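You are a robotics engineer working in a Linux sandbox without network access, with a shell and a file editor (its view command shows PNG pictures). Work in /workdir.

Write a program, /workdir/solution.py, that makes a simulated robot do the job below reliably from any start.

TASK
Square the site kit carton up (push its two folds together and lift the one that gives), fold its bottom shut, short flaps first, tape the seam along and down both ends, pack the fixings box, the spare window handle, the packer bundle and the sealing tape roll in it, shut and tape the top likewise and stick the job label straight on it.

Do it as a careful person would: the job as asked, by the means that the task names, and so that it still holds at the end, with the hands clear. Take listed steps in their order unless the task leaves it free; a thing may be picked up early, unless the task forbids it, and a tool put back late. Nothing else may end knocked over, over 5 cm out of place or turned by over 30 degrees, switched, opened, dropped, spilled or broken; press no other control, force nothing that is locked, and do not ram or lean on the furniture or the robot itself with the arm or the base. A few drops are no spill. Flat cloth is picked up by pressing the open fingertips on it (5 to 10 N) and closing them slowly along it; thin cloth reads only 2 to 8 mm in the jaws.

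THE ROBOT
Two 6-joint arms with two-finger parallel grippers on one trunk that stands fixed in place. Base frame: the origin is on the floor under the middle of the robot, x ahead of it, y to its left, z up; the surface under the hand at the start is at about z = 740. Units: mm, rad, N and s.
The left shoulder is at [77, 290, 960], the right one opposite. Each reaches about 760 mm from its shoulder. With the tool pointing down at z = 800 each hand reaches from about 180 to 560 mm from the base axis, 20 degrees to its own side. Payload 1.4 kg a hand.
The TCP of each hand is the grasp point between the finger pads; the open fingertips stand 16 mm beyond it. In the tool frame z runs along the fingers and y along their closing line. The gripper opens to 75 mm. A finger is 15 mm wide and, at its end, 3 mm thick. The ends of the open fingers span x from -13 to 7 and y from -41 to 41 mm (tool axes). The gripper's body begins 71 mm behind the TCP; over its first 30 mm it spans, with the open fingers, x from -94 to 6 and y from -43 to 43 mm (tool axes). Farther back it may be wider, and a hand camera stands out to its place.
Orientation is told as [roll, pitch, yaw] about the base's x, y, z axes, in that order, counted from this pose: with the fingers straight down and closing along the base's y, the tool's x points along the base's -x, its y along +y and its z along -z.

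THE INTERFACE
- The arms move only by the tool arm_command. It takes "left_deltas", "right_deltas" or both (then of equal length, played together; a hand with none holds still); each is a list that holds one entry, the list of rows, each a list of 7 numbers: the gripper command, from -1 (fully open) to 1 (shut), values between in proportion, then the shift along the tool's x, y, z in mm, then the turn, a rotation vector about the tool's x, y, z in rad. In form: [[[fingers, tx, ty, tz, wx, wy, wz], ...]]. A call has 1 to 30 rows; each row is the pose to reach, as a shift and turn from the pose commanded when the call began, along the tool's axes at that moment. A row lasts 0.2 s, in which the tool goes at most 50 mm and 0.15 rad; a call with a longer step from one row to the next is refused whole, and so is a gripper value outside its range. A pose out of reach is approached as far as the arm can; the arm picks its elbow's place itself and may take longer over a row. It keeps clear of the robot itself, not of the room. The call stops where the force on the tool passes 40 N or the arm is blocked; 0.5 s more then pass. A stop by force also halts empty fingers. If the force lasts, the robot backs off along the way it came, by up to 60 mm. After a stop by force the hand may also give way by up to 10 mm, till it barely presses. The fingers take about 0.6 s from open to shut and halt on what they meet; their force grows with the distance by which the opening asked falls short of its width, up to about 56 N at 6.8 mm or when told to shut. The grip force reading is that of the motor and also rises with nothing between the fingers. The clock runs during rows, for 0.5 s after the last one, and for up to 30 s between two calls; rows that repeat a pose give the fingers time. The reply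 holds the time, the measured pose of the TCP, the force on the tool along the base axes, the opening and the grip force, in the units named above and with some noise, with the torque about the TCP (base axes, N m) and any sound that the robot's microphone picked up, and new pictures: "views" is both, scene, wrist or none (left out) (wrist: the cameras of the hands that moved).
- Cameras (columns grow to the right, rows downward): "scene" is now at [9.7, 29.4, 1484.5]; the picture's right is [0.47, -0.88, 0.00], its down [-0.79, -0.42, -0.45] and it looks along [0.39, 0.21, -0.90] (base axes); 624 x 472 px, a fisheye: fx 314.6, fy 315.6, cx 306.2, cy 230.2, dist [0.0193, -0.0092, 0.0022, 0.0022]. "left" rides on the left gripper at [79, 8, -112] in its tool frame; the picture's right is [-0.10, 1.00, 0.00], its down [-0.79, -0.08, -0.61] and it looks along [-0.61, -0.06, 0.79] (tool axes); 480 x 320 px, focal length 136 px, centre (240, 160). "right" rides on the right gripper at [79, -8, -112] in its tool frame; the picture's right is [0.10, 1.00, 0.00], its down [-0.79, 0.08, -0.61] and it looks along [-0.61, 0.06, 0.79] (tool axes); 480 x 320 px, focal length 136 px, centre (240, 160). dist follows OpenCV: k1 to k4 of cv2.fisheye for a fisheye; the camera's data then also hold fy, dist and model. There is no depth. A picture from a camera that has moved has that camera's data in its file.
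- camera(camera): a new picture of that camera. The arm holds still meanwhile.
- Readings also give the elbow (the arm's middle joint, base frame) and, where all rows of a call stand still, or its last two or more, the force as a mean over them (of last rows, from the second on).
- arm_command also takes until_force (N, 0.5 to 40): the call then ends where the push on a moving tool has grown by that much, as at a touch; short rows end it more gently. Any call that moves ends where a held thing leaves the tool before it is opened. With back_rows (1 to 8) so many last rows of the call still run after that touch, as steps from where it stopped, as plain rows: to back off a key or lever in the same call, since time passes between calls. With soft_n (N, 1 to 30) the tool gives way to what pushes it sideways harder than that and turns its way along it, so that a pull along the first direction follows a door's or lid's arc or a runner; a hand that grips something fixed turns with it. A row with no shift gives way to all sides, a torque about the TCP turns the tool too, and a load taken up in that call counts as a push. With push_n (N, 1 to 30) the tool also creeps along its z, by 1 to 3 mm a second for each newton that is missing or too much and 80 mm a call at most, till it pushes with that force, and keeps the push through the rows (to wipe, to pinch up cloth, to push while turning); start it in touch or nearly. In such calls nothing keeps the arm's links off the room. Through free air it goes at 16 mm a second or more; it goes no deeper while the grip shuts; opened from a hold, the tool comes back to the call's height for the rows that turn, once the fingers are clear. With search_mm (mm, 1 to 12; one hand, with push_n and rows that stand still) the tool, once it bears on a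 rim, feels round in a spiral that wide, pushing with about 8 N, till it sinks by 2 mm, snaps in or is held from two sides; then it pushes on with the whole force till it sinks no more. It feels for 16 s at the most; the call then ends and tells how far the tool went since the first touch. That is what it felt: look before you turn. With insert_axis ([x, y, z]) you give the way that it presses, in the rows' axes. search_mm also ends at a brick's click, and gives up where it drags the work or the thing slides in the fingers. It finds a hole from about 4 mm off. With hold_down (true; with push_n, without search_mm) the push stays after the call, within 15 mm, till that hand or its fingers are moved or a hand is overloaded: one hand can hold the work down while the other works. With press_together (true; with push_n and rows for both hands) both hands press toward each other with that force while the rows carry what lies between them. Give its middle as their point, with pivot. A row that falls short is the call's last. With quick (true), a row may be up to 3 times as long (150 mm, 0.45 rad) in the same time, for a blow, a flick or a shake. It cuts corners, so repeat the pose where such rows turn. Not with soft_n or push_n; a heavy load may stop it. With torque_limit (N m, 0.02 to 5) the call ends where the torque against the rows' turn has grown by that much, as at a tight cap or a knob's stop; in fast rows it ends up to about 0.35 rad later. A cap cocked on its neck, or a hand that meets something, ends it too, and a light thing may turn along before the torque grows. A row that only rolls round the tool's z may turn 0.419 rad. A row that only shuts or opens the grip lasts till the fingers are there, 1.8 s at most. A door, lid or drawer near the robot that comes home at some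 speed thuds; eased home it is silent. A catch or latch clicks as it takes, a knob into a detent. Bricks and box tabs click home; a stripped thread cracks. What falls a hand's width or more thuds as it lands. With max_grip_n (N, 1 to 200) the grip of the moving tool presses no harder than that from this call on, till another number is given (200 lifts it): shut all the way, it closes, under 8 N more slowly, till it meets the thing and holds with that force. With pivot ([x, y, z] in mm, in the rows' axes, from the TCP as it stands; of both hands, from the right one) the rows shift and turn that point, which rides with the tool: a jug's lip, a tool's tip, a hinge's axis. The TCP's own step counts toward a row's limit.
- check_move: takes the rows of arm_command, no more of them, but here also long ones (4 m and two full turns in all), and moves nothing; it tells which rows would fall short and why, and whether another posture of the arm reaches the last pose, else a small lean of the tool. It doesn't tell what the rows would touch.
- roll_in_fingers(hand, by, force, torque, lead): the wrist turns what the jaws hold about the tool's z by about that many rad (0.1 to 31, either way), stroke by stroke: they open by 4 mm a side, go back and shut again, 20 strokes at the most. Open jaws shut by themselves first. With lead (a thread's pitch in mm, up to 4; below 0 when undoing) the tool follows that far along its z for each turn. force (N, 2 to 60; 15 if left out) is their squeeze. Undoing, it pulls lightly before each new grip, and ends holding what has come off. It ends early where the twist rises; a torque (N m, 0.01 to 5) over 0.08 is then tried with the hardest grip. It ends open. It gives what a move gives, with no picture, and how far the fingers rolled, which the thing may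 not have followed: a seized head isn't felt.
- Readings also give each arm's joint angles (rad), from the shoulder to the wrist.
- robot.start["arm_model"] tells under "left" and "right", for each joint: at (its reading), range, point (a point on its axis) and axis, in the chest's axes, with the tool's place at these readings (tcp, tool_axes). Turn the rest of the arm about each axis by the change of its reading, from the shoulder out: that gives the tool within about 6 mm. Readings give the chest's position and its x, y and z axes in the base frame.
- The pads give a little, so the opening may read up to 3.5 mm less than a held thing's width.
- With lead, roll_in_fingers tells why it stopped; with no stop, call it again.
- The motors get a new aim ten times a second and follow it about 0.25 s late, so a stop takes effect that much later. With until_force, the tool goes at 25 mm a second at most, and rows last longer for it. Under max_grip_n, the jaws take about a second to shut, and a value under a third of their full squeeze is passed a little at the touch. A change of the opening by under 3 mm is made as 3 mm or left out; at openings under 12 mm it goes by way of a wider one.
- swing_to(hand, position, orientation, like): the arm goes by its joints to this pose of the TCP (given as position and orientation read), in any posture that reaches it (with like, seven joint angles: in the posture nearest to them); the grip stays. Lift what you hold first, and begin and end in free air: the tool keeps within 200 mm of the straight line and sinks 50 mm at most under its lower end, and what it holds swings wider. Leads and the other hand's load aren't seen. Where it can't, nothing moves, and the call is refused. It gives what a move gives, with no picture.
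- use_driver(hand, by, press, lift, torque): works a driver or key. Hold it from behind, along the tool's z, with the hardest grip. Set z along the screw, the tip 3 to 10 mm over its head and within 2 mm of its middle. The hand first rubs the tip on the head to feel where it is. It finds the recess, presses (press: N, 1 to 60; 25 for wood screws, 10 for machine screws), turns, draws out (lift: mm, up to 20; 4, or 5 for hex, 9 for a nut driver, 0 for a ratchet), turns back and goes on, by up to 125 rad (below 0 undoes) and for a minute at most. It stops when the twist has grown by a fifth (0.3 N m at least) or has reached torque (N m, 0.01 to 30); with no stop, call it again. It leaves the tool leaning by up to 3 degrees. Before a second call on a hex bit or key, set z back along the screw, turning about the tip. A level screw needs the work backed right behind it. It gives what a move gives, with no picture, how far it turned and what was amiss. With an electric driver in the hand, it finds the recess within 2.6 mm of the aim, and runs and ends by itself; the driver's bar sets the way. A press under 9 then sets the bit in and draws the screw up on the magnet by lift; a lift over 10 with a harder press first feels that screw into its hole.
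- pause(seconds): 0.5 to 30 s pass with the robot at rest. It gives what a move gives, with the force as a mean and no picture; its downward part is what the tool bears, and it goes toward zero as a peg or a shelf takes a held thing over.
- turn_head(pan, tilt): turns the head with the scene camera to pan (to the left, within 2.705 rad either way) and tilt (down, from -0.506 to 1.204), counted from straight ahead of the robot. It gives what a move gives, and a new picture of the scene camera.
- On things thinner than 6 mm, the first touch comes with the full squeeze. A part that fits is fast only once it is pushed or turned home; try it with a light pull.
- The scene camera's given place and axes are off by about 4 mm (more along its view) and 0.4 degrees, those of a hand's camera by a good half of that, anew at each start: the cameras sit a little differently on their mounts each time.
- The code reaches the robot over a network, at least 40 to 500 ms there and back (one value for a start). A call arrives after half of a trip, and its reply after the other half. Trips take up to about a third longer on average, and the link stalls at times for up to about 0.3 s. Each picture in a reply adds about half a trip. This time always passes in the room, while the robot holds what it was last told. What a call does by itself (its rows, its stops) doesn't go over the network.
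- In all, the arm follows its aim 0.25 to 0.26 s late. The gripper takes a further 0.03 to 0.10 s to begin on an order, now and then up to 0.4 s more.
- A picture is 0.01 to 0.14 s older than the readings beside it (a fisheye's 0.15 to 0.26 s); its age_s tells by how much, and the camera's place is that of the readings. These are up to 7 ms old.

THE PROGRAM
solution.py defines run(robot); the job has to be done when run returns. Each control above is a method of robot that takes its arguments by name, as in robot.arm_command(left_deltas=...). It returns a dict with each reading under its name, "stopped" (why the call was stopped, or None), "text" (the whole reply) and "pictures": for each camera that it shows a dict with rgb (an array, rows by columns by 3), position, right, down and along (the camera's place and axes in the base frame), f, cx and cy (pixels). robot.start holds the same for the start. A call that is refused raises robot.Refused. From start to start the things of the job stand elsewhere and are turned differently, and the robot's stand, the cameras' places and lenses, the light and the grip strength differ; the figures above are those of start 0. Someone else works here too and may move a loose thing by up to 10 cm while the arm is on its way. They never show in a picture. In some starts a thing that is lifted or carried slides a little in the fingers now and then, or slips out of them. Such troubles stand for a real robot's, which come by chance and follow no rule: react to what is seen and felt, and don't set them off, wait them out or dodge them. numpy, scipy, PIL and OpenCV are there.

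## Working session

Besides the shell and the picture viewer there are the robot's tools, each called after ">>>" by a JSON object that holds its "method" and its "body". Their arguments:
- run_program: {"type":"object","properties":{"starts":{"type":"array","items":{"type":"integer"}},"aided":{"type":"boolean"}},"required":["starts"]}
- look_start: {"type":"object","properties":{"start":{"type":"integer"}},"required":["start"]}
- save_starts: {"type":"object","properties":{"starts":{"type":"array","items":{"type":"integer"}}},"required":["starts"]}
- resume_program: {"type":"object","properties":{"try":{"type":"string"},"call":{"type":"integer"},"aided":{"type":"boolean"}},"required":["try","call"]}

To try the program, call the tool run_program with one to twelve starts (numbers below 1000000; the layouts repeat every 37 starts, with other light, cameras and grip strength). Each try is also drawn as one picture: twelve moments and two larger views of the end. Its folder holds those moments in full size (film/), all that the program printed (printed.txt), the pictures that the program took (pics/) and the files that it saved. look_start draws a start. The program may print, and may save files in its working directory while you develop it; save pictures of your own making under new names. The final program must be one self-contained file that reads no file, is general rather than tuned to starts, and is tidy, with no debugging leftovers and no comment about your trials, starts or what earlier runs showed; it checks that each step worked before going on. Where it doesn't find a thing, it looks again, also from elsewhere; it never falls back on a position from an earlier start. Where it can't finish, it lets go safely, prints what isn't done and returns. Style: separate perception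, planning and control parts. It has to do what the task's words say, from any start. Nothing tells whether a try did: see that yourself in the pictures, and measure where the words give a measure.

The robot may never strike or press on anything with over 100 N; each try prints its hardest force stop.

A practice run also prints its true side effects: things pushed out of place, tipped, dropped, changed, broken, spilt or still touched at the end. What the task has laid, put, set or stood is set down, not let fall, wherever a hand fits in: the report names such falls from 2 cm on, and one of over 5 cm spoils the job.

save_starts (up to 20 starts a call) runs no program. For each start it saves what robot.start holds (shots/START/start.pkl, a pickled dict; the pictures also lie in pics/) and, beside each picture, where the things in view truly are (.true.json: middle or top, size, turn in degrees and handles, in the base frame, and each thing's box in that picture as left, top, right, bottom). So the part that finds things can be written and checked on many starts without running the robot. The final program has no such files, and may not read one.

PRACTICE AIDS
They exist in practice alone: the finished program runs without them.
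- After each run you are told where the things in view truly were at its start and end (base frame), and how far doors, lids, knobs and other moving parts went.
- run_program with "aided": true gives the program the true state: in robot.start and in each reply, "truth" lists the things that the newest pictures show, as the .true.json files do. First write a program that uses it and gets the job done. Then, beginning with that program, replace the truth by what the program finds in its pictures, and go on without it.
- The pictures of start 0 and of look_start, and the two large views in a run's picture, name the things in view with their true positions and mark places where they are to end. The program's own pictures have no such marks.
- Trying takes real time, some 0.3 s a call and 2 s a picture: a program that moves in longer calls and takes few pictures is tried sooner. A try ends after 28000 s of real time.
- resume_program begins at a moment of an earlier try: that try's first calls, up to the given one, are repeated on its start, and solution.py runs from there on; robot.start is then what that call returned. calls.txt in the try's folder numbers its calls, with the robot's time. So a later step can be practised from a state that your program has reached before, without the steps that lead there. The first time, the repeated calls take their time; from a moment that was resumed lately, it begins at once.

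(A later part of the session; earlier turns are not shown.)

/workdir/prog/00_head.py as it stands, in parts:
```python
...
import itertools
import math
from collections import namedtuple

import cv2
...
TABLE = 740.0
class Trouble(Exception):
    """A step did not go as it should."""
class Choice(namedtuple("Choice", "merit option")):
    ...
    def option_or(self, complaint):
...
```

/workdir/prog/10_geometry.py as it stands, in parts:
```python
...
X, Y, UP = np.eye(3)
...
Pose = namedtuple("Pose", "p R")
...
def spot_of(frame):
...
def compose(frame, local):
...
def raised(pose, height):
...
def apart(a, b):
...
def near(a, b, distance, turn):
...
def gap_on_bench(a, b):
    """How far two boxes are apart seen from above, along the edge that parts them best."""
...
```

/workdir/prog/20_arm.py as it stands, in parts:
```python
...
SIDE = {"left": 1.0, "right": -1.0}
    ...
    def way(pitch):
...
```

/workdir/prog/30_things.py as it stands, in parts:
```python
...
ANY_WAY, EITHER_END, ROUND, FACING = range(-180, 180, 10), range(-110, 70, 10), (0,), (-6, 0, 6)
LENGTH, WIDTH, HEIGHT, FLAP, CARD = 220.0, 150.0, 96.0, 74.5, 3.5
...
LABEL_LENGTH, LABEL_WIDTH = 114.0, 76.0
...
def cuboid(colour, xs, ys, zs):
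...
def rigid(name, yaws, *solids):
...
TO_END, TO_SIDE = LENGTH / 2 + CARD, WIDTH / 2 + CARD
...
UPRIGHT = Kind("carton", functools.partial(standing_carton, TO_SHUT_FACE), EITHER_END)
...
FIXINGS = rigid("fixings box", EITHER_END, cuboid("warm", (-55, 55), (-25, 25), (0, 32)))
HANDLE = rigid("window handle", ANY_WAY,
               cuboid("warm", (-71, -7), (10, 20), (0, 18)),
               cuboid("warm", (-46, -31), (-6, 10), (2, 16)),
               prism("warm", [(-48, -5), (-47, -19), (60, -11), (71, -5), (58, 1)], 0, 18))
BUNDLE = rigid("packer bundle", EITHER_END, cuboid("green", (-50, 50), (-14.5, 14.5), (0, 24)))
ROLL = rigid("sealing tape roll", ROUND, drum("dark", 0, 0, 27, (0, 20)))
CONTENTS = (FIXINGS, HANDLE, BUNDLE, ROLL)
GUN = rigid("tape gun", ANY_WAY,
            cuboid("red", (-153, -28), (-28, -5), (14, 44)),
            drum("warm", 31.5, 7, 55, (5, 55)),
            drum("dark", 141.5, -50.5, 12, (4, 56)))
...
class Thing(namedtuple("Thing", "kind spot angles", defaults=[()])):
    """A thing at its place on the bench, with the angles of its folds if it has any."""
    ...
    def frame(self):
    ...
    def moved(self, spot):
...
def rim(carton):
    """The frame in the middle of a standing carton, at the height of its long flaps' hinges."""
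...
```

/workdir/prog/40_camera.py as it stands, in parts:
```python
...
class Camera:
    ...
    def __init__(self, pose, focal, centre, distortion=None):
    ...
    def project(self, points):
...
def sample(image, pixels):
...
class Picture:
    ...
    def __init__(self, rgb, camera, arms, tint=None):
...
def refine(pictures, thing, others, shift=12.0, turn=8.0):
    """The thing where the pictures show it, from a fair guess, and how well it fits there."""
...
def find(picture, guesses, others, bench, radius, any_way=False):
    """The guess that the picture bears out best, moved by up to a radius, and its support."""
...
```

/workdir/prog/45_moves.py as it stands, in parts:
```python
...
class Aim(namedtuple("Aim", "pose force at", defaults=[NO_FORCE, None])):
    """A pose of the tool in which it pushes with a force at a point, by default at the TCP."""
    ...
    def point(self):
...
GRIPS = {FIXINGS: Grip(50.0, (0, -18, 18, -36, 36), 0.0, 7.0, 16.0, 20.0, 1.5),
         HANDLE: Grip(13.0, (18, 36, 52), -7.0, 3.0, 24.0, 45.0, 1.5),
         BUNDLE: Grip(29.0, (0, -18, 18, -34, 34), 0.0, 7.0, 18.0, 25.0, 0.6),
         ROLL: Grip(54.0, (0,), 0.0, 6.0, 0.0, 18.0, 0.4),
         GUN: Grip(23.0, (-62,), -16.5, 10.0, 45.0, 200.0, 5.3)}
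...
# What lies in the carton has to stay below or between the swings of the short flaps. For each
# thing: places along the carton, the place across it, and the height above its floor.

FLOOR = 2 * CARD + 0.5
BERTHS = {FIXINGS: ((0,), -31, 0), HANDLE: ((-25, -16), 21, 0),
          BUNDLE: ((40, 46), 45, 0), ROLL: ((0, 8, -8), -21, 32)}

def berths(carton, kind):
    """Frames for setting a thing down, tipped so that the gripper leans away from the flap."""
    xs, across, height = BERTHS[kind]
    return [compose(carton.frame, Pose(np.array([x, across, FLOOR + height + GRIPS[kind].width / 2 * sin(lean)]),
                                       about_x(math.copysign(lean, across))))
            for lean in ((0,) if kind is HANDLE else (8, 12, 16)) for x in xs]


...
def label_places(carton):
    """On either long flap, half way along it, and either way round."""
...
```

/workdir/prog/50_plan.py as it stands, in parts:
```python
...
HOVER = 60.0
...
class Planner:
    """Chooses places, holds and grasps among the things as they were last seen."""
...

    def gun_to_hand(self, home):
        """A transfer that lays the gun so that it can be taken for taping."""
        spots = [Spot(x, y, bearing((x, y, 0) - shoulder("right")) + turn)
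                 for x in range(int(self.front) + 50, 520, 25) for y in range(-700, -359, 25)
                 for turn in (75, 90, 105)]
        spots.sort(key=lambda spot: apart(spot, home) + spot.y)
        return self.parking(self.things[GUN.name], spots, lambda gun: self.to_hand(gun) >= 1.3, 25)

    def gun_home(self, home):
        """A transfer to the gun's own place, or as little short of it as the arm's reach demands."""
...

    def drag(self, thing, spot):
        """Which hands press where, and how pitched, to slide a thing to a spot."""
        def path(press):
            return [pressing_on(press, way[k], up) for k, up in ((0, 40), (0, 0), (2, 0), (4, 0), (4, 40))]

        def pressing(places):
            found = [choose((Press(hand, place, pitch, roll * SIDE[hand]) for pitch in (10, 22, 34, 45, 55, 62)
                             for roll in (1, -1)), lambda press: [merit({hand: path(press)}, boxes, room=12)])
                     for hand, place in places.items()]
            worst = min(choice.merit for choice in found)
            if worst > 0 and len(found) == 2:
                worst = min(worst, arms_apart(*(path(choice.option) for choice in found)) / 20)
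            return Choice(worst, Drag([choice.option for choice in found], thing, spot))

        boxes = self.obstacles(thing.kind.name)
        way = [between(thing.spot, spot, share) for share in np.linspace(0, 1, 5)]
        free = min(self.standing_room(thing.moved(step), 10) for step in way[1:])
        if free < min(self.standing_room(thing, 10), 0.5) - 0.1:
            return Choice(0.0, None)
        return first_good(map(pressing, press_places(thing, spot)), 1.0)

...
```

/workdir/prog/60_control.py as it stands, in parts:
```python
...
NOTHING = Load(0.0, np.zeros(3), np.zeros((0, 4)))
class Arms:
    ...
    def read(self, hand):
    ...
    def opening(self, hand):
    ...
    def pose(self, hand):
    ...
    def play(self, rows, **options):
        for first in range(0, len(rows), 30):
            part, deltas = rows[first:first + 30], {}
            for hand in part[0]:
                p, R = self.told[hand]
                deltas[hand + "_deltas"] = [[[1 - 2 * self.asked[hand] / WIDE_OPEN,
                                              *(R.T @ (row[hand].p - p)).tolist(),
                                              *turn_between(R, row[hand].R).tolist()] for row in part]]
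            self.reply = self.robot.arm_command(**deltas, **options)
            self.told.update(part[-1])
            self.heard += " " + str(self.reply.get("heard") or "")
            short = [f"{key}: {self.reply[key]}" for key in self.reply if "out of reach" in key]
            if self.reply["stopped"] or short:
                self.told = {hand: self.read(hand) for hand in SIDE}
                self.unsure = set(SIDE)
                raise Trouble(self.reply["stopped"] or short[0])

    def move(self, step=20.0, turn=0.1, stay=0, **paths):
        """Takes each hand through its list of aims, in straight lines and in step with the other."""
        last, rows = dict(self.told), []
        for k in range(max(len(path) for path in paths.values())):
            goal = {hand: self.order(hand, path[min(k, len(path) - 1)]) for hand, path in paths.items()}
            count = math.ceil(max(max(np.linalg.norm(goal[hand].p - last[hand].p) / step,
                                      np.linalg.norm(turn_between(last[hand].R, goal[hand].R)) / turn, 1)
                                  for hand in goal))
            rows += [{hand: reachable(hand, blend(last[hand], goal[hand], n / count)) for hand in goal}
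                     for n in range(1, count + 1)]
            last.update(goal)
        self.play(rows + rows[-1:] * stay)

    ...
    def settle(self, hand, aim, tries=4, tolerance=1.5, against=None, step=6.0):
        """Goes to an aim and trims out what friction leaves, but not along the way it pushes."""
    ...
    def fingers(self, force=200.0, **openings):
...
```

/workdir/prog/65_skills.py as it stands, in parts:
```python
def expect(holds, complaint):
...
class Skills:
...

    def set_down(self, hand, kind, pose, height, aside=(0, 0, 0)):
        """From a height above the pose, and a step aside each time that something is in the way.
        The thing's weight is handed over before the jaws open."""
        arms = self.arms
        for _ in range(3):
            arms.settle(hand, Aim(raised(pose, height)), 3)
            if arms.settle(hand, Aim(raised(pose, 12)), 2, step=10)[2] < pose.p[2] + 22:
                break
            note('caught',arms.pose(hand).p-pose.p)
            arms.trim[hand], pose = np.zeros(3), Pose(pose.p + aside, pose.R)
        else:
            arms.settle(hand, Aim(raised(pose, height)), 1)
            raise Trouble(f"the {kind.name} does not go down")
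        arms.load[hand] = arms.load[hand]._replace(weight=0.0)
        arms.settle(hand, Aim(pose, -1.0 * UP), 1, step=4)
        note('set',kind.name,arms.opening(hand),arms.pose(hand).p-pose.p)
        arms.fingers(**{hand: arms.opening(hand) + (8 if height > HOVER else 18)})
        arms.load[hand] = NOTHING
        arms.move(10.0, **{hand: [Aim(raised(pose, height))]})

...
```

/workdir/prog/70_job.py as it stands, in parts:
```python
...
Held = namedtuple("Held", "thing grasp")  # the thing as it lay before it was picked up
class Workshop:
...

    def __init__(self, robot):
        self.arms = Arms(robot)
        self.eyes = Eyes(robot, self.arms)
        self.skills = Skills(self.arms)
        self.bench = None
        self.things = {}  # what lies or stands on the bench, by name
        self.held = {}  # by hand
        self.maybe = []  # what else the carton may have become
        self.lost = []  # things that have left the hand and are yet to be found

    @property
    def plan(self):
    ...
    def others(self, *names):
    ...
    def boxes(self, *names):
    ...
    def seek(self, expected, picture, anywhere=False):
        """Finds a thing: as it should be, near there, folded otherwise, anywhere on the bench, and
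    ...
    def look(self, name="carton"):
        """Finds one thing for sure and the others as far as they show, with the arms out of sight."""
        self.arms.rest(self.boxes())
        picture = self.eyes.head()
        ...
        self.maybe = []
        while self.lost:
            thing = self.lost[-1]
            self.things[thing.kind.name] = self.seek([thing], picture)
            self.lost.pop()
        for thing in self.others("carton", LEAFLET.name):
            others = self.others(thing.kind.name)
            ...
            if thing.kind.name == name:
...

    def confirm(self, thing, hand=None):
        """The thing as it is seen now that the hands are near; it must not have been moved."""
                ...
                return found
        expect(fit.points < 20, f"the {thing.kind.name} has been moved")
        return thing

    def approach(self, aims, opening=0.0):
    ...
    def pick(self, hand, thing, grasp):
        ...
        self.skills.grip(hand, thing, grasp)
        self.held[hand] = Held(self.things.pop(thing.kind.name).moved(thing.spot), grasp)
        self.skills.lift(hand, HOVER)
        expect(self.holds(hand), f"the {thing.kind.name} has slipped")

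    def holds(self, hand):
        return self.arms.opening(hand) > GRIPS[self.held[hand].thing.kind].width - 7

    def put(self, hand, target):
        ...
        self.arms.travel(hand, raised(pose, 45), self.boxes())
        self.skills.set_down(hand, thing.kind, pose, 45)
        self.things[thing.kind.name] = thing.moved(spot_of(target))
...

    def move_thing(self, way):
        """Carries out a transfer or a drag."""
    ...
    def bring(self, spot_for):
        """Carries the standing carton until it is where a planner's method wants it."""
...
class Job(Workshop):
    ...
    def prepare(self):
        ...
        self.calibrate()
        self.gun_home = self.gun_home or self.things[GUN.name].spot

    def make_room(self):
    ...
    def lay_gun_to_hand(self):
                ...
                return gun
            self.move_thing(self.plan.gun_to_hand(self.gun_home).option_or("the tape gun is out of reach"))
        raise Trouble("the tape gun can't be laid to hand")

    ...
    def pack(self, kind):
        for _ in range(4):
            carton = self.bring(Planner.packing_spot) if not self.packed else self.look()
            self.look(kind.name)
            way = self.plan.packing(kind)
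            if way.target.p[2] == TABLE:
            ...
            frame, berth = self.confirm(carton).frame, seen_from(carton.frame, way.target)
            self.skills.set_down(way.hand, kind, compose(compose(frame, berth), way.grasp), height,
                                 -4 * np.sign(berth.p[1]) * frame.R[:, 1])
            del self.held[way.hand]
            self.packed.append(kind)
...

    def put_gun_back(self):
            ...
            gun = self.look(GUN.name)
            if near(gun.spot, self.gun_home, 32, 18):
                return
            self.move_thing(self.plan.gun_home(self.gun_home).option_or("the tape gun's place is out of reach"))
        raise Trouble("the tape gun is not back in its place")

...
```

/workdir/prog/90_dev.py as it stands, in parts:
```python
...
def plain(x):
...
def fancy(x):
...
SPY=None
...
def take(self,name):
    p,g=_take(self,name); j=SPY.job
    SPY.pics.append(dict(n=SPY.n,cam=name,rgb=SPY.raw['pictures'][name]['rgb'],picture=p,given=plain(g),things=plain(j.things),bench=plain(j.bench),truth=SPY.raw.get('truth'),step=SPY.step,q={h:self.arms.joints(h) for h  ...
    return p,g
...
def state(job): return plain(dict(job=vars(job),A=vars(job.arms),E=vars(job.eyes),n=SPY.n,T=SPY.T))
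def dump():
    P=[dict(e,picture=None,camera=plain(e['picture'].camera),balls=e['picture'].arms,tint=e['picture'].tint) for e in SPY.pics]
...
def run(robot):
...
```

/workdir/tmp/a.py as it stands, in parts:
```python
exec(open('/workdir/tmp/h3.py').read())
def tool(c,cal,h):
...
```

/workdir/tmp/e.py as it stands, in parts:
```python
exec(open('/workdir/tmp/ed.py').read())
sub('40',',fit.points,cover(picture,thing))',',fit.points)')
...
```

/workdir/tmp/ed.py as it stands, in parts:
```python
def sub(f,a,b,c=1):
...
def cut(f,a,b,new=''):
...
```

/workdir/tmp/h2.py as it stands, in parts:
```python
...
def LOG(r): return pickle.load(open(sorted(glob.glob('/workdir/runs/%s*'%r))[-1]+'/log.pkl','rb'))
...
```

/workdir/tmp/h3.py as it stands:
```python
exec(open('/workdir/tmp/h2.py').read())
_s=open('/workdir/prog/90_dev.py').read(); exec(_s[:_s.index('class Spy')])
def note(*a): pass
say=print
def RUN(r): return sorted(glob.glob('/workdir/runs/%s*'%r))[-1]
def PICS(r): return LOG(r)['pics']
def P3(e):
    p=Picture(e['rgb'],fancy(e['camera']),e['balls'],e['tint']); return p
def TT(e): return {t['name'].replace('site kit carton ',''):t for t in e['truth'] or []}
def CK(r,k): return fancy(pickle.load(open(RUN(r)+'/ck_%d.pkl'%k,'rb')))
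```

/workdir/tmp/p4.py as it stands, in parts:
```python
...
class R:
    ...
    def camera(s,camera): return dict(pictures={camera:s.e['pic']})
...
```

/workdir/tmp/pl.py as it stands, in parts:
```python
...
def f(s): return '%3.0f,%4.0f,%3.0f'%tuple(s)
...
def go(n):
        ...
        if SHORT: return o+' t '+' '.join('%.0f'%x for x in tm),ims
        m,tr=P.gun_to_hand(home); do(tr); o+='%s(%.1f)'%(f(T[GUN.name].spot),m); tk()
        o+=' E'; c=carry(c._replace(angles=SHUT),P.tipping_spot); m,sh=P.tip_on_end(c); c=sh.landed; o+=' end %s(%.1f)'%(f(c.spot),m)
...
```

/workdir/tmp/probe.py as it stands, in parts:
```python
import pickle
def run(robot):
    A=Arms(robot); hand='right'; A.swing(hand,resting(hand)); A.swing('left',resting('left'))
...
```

```bash
cd /workdir; cat > tmp/e1.py <<'E'
exec(open('tmp/ed.py').read())
sub('00','import math\n','import math\nimport re\n')
cut('60','            short = [f"{key}','    def move(self','''            if self.reply["stopped"]:
                self.give_up(SIDE, self.reply["stopped"])
            for hand in SIDE:
                short = [str(self.reply[key]) for key in self.reply if f"{hand} hand out of reach" in key]
                if short:
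                    note('short',hand,short)
                    self.unsure.add(hand)
                    if max(map(float, re.findall(r"short by ([\\d.]+)", short[0])), default=0) > 14:
                        self.give_up([hand], f"the {hand} hand falls short: {short[0]}")

    def give_up(self, hands, complaint):
        """The robot has not gone where these hands were told to."""
        self.told.update({hand: self.read(hand) for hand in hands})
        self.unsure.update(hands)
        raise Trouble(complaint)

''')
cut('65','    def set_down(','    def drag(','''    def lower(self, hand, pose, height):
        """Lowers a held thing to a pose and hands its weight over. Gives how far it stays above."""
        arms, load = self.arms, self.arms.load[hand]
        arms.settle(hand, Aim(raised(pose, height)), 3)
        arms.trim[hand][2] = 0.0
        arms.settle(hand, Aim(raised(pose, 12)), 2, step=10, against=UP)
        arms.load[hand] = load._replace(weight=0.0)
        for down in (1, 3, 6):
            above = arms.settle(hand, Aim(pose, -down * UP), 1, step=4)[2] - pose.p[2]
            if above < 3:
                break
        arms.load[hand] = load
        return above

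    def set_down(self, hand, pose, height, aside=(0, 0, 0)):
        """From a height above the pose, and a step aside each time that something is in the way."""
        arms = self.arms
        for n, leeway in enumerate((14, 14, 44)):
            place = Pose(pose.p + n * np.array(aside), pose.R)
            if self.lower(hand, place, height) < leeway:
                break
            note('caught',arms.pose(hand).p-pose.p)
        else:
            arms.move(10.0, **{hand: [Aim(raised(place, height))]})
            raise Trouble(f"what the {hand} hand holds does not go down")
        note('set',arms.opening(hand),arms.pose(hand).p-pose.p)
        arms.fingers(**{hand: arms.opening(hand) + (8 if height > HOVER else 18)})
        arms.load[hand] = NOTHING
        arms.move(10.0, **{hand: [Aim(raised(place, height))]})

''')
sub('45','''# thing: places along the carton, the place across it, and the height above its floor.
''','''# thing: places along the carton, the place across it, the height above its floor, and the step
# across that takes it away from what it is likeliest to catch on.
''')
sub('45','''BERTHS = {FIXINGS: ((0,), -31, 0), HANDLE: ((-25, -16), 21, 0),
          BUNDLE: ((40, 46), 45, 0), ROLL: ((0, 8, -8), -21, 32)}''','''Berth = namedtuple("Berth", "xs across height aside")
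BERTHS = {FIXINGS: Berth((0,), -32, 0, 3), HANDLE: Berth((-25, -16), 22, 0, 5),
          BUNDLE: Berth((40, 46), 46, 0, -3), ROLL: Berth((0, 8, -8), -22, 32, 4)}''')
sub('45','xs, across, height = BERTHS[kind]','xs, across, height, _ = BERTHS[kind]')
sub('70','''            self.skills.set_down(way.hand, kind, compose(compose(frame, berth), way.grasp), height,
                                 -4 * np.sign(berth.p[1]) * frame.R[:, 1])
''','''            self.skills.set_down(way.hand, compose(compose(frame, berth), way.grasp), height,
                                 BERTHS[kind].aside * frame.R[:, 1])
''')
sub('70','self.skills.set_down(hand, thing.kind, pose, 45)','self.skills.set_down(hand, pose, 45)')
sub('70','''        return self.arms.opening(hand) > GRIPS[self.held[hand].thing.kind].width - 7''',
'''        return self.arms.asked[hand] == 0 and self.arms.opening(hand) > GRIPS[self.held[hand].thing.kind].width - 7''')
sub('70','''        self.lost = []  # things that have left the hand and are yet to be found
''','''        self.lost = []  # things that have slipped or been moved, and are yet to be found
        self.homes = {}  # where each thing was first picked up
        self.packed = []
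''')
sub('70','''        while self.lost:
            thing = self.lost[-1]
            self.things[thing.kind.name] = self.seek([thing], picture)
            self.lost.pop()
''','''        while self.lost:
            self.find_again(self.lost[-1], picture)
            self.lost.pop()
''')
sub('70','''    def confirm(self, thing, hand=None):''','''    def find_again(self, thing, picture):
        """A thing that was lost over the open carton and doesn't lie beside it is in it."""
        carton = self.things["carton"]
        if carton.kind is UPRIGHT and thing.kind in CONTENTS and gap_on_bench(*(
                each.boxes()[0] for each in (carton, thing))) < 0:
            beside = find(picture, [thing], self.others(thing.kind.name), self.bench, 220, True)
            if beside.merit < 0.65:
                self.packed.append(thing.kind)
                return
        self.things[thing.kind.name] = self.seek([thing], picture)

    def confirm(self, thing, hand=None):''')
sub('70','''        expect(fit.points < 20, f"the {thing.kind.name} has been moved")
        return thing
''','''        if fit.points < 20:
            return thing
        self.lost.append(thing)
        raise Trouble(f"the {thing.kind.name} has been moved")
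''')
sub('70','''        self.held[hand] = Held(self.things.pop(thing.kind.name).moved(thing.spot), grasp)
''','''        self.held[hand] = Held(self.things.pop(thing.kind.name).moved(thing.spot), grasp)
        self.homes.setdefault(thing.kind, thing.spot)
''')
sub('70','''    def __init__(self, robot):
        super().__init__(robot)
        self.gun_home = None
        self.packed = []

''','''    def __init__(self, robot):
        super().__init__(robot)
        self.pinch = None  # how the label is held

''')
sub('70','''        self.gun_home = self.gun_home or self.things[GUN.name].spot
''','')
sub('70','self.move_thing(self.plan.gun_to_hand(self.gun_home).option_or("the tape gun is out of reach"))','self.move_thing(self.plan.gun_to_hand().option_or("the tape gun is out of reach"))')
sub('50','def gun_to_hand(self, home):','def gun_to_hand(self):')
sub('50','apart(spot, home) + spot.y','apart(spot, self.things[GUN.name].spot) + spot.y')
sub('70','near(gun.spot, self.gun_home, 32, 18)','near(gun.spot, self.homes[GUN], 32, 18)')
sub('70','self.plan.gun_home(self.gun_home)','self.plan.gun_home(self.homes[GUN])')
sub('70','''            carton = self.bring(Planner.packing_spot) if not self.packed else self.look()
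            self.look(kind.name)
''','''            carton = self.look() if self.packed else self.bring(Planner.packing_spot)
            if kind in self.packed:
                return
            self.look(kind.name)
''')
sub('90','''    SPY.pics.append(dict(n=SPY.n,cam=name,rgb=SPY.raw['pictures'][name]['rgb'],''','''    flush()
    SPY.pics.append(dict(n=SPY.n,cam=name,png=cv2.imencode('.png',np.asarray(SPY.raw['pictures'][name]['rgb'],np.uint8),[cv2.IMWRITE_PNG_COMPRESSION,1])[1],''')
cut('90','def dump():','def run(','''def flush():
    while SPY.pics:
        e=SPY.pics.pop()
        with open('pics.bin','ab') as f: pickle.dump(dict(e,picture=None,camera=plain(e['picture'].camera),balls=e['picture'].arms,tint=e['picture'].tint),f)
def dump():
    flush(); pickle.dump(dict(calls=SPY.calls,notes=SPY.notes),open('log.pkl','wb')); open('notes.txt','w').write('\\n'.join(SPY.notes)+'\\n')
''')
s=open('tmp/h3.py').read()
s=s.replace("def PICS(r): return LOG(r)['pics']","""class Lazy(dict):
    def __missing__(s,k): return cv2.imdecode(s['png'],1) if k=='rgb' else None
def PICS(r):
    import os
    if not os.path.exists(RUN(r)+'/pics.bin'): return LOG(r)['pics']
    o=[]; f=open(RUN(r)+'/pics.bin','rb')
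    while f.peek(1): o.append(Lazy(pickle.load(f)))
    return o""")
open('tmp/h3.py','w').write(s)
s=open('tmp/pl.py').read().replace('P.gun_to_hand(home)','P.gun_to_hand()'); open('tmp/pl.py','w').write(s)
E
python3 tmp/e1.py; cat tmp/ed.py; sed -n 1,100p prog/40_camera.py | grep -v '^$' | sed -n '28,100p'; grep -n "def " prog/10_geometry.py | cut -d' ' -f2- | tr '\n' ' '
```

```text
def sub(f,a,b,c=1):
    import glob
    f=glob.glob('/workdir/prog/%s*'%f)[0]; s=open(f).read(); assert a in s,(f,a); assert c!=1 or s.count(a)==1,('many',a); open(f,'w').write(s.replace(a,b))
def cut(f,a,b,new=''):
    import glob
    f=glob.glob('/workdir/prog/%s*'%f)[0]; s=open(f).read(); i=s.index(a); j=s.index(b,i+1) if b else len(s); open(f,'w').write(s[:i]+new+s[j:])
def least(*values):
    return functools.reduce(np.minimum, values)
def sample(image, pixels):
    flat = np.clip(pixels, -1e4, 1e4).astype(np.float32).reshape(-1, pixels.shape[-2], 2)
    values = cv2.remap(image, flat, None, cv2.INTER_LINEAR, borderMode=cv2.BORDER_REPLICATE)
    return values.reshape(pixels.shape[:-1] + image.shape[2:])
def level_grid(xs, ys, z):
    x, y = np.meshgrid(xs, ys, indexing="ij")
    return np.stack([x, y, np.full(x.shape, z)], axis=-1)
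class Picture:
    """A picture, its camera, the balls that stand for the arms, and how well each pixel
    matches each of the colours that things have, judged against the bench's own green."""
    def __init__(self, rgb, camera, arms, tint=None):
        self.rgb = cv2.GaussianBlur(np.asarray(rgb, np.float32), (0, 0), 0.6)
        self.camera, self.arms = camera, arms
        self.tint = self.bench_tint(tint)
        r, g, b = np.moveaxis(self.rgb / self.tint, 2, 0)
        self.light = (r + g + b) / 3
        dim = np.clip(self.light, 0.25, 1.0)
        warm, purple = (r - b) / (0.4 + 0.6 * dim), (r + b - 2 * g) / dim
        self.colours = {  # 0 or less where it is not that colour, 1 or more where it surely is
            "warm": ramp(warm, 0.05, 0.19),
            "red": ramp((r - g) / (0.4 + 0.6 * dim), 0.25, 0.5),
            "green": least(ramp(-purple * dim, 0.05, 0.22), ramp(g - r, -0.02, 0.03)),
            "dark": least(ramp(6 * purple - self.light - 2 * warm, -0.68, -0.33),
                          ramp(warm, 0.25, 0.15), ramp(self.light, 1.15, 1.02)),
            "white": least(ramp(self.light, 0.92, 1.12), ramp(purple, 0.005, 0.055),
                           ramp(warm - purple, 0.15, 0.08)),
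            "bench": least(ramp(np.abs(warm), 0.15, 0.06), ramp(np.abs(purple), 0.11, 0.04),
                           ramp(self.light, 0.3, 0.45))}
    def bench_tint(self, otherwise):
        """The commonest greenish colour where the bench is."""
        points = level_grid(np.arange(300, 760, 8), np.arange(-760, 400, 8), TABLE).reshape(-1, 3)
        points = points[self.shows(points)]
        if len(points) > 100:
            seen = sample(self.rgb, self.camera.project(points)) + 1
            hue = np.log(seen[:, [0, 2]] / seen[:, 1:2])
            likely = (hue[:, 0] < 0.04) & (hue.sum(1) < -0.02) & (hue[:, 0] > -0.3) & (seen[:, 1] > 60)
            if likely.sum() > 100:
                seen, hue = seen[likely], hue[likely]
                tried = hue[::len(hue) // 100]
                common = tried[(cdist(tried, hue) < 0.025).sum(1).argmax()]
                return np.median(seen[np.linalg.norm(hue - common, axis=1) < 0.04], axis=0)
        return np.median(self.rgb, axis=(0, 1)) + 1 if otherwise is None else otherwise
    def shows(self, points):
        """Which points are in the picture and not behind an arm."""
        pixels = self.camera.project(points)
        inside = np.all((pixels > 3) & (pixels < np.array(self.rgb.shape[1::-1]) - 4), axis=-1)
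        rays, centres = points - self.camera.pose.p, self.arms[:, :3] - self.camera.pose.p
        far = np.linalg.norm(rays, axis=-1, keepdims=True)
        along = np.clip((rays / far) @ centres.T, 0, far)
        squared = (centres ** 2).sum(1) - along * (2 * (rays / far) @ centres.T - along)
        return inside & np.all(squared > (self.arms[:, 3] + 6) ** 2, axis=-1)
sin(degrees): cos(degrees): wrap(degrees, period=360.0): cross(a, b): unit(v): heading(degrees): bearing(v): about_z(degrees): about_x(degrees): about_y(degrees): rotation(vector): turn_between(a, b): tool_axes(along, closing): leaning(x, y): pose_of(spot, z=TABLE): spot_of(frame): point(frame, *local): compose(frame, local): seen_from(frame, pose): raised(pose, height): blend(a, b, t): between(a, b, t): apart(a, b): near(a, b, distance, turn): block(frame, low, high): corners(box): fill(box, radius): gap_to_boxes(balls, boxes): gap_between_balls(a, b): gap_on_bench(a, b): 
```

```bash
cd /workdir; cat > tmp/e1.py <<'E'
exec(open('tmp/ed.py').read())
sub('70','''        self.lost.append(thing)
        raise''','''        if thing.kind.name != "carton":
            self.lost.append(thing)
        raise''')
s=open('prog/40_camera.py').read().rstrip('\n')+'''


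def tape_share(picture, carton):
    """The share of the seam, and of the strip down the near end, that has the tape's deeper orange."""
    def share(places):
        rows = np.array([[point(rim(carton), x, y, z) for y in (-10, 10, -48, 48)] for x, z in places])
        rgb = sample(picture.rgb / picture.tint, picture.camera.project(rows))
        paleness = rgb[..., 2] / (rgb[..., 0] + 1e-3)
        note('pale',(paleness[:, :2].max(1)/paleness[:, 2:].mean(1)*100).round())
        return np.mean(paleness[:, :2].max(1) < 0.88 * paleness[:, 2:].mean(1))

    return share((x, CARD) for x in range(-100, 101, 10)), share((-TO_END, z) for z in range(-26, -9, 4))


def find_label(picture, frame, others):
    """Where a label lies that should lie in a level frame, and how well it fits there."""
    height = frame.p[2] - TABLE
    kind = rigid("label", EITHER_END, cuboid("white", (-LABEL_LENGTH / 2, LABEL_LENGTH / 2),
                                             (-LABEL_WIDTH / 2, LABEL_WIDTH / 2), (height, height + 0.5)))
    return refine([picture], Thing(kind, spot_of(frame)), others, 15.0, 12.0)


'''
open('prog/40_camera.py','w').write(s)
E
python3 tmp/e1.py; cat > tmp/a.py <<'E'
exec(open('/workdir/tmp/h3.py').read())
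def note(*a): print('   ',*a)
np.set_printoptions(precision=1)
for run in ('074','075_start157','075_start148'):
    P=PICS(run); done=set()
    for i,e in enumerate(P[:-1]):
        c=fancy(P[i+1]['things']).get('carton')
        if e['cam']=='scene' and c and len(c.angles)==4 and min(c.angles)>45 and e['balls'][:,0].max()<330 and (e['step'],c.angles[2]>70) not in done:
            done.add((e['step'],c.angles[2]>70)); print(run,e['n'],e['step'],np.array(c.angles),tape_share(P3(e),c))
    e=P[-1]; c=fancy(e['things'])['carton']
    for fr in label_places(c)[::2]:
        t,f=find_label(P3(e),fr,[]); print('label',np.array(t.spot)-spot_of(fr),f.support,f.points)
E
python3 tmp/a.py | cut -c1-150
```

```text
    pale [129.  98.  98.  97.  99.  99.  99.  96. 103.  96.  66.  71.  76.  86. 101. 100. 100. 101. 101. 101. 103.]
    pale [100. 100. 101. 103. 108.]
074 626 tape the top [88.  88.  52.8 53.2] (np.float64(0.19047619047619047), np.float64(0.0))
    pale [80. 79. 78. 76. 75. 75. 73. 73. 73. 72. 70. 71. 70. 70. 68. 69. 69. 70. 71. 70. 67.]
    pale [ 7.  9. 12. 23. 40.]
074 769 tape the top [90. 90. 90. 90.] (np.float64(1.0), np.float64(1.0))
    pale [81. 79. 77. 76. 76. 75. 73. 72. 71. 71. 72. 71. 70. 69. 69. 68. 69. 69. 69. 70. 67.]
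    pale [ 4.  6. 11. 21. 38.]
074 770 put the tape gun back [90. 90. 90. 90.] (np.float64(1.0), np.float64(1.0))
    pale [81. 79. 78. 76. 76. 74. 74. 72. 72. 71. 72. 71. 70. 69. 69. 69. 68. 70. 70. 70. 68.]
    pale [ 8.  8. 12. 22. 38.]
074 793 stick the label on [90.  90.  90.  89.9] (np.float64(1.0), np.float64(1.0))
label [-9.8  2.3  0.5] 0.7192982456140351 57
label [-6.4  1.5  2.5] 0.05263157894736842 57
    pale [128. 102.  97.  98.  97.  99.  93. 100. 108. 108.  67.  82.  71.  91.  99.  99.  98. 100. 103. 104. 105.]
    pale [102. 102. 102. 104. 111.]
075_start157 251 tape the bottom [88.  88.  52.1 53.4] (np.float64(0.14285714285714285), np.float64(0.0))
    pale [82. 80. 78. 77. 76. 74. 74. 73. 72. 72. 72. 72. 72. 72. 72. 72. 72. 72. 73. 72. 70.]
    pale [ 5.  7. 16. 41. 68.]
075_start157 413 tape the bottom [90.  90.  90.  89.9] (np.float64(1.0), np.float64(1.0))
    pale [81. 80. 78. 77. 76. 74. 73. 73. 73. 72. 72. 72. 72. 72. 72. 72. 72. 72. 72. 72. 70.]
    pale [ 5.  6. 18. 44. 71.]
075_start157 414 turn it upright [90.  90.  90.  89.9] (np.float64(1.0), np.float64(1.0))
    pale [130. 100. 100. 100.  99. 100. 102. 110. 115.  90.  68.  72.  67.  75. 101. 101. 101. 103. 104. 106. 108.]
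    pale [102. 102. 103. 106. 113.]
075_start157 734 tape the top [88.  88.  53.  52.9] (np.float64(0.19047619047619047), np.float64(0.0))
    pale [82. 80. 79. 77. 75. 75. 73. 73. 72. 72. 70. 70. 70. 70. 70. 70. 70. 71. 71. 71. 68.]
    pale [12. 13. 17. 26. 46.]
075_start157 894 tape the top [90.  90.  90.  89.9] (np.float64(1.0), np.float64(1.0))
    pale [81. 80. 78. 76. 75. 74. 74. 72. 72. 71. 71. 70. 70. 70. 71. 71. 70. 71. 71. 71. 69.]
    pale [11. 11. 14. 23. 43.]
075_start157 1034 put the tape gun back [90.  90.  90.1 89.8] (np.float64(1.0), np.float64(1.0))
    pale [81. 80. 78. 76. 75. 74. 74. 73. 72. 71. 71. 70. 70. 70. 70. 70. 71. 71. 71. 71. 69.]
    pale [12. 12. 15. 23. 41.]
075_start157 1073 stick the label on [90.  90.  90.1 89.6] (np.float64(1.0), np.float64(1.0))
label [ 2.3 -1.  -2.6] 0.9473684210526315 57
label [ 1.2 -0.4 -0.4] 0.07017543859649122 57
    pale [124. 101.  95.  97.  96.  99.  98.  90.  85.  94.  79.  81.  76.  90.  99. 100.  99.  99. 101. 100. 102.]
    pale [102. 101. 101. 103. 107.]
075_start148 251 tape the bottom [88.  88.  52.5 53.4] (np.float64(0.19047619047619047), np.float64(0.0))
    pale [86. 82. 81. 78. 78. 77. 76. 74. 74. 74. 72. 72. 73. 72. 73. 74. 74. 73. 74. 72. 71.]
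    pale [28. 28. 33. 53. 78.]
075_start148 407 tape the bottom [90.  90.  90.  89.8] (np.float64(1.0), np.float64(1.0))
    pale [85. 82. 81. 79. 77. 77. 75. 75. 74. 73. 73. 72. 73. 73. 73. 73. 73. 73. 73. 73. 72.]
    pale [26. 27. 34. 54. 79.]
075_start148 408 turn it upright [90.  90.  90.1 89.7] (np.float64(1.0), np.float64(1.0))
label [0. 0. 0.] 0.0 35
label [0. 0. 0.] 0.0 63
```

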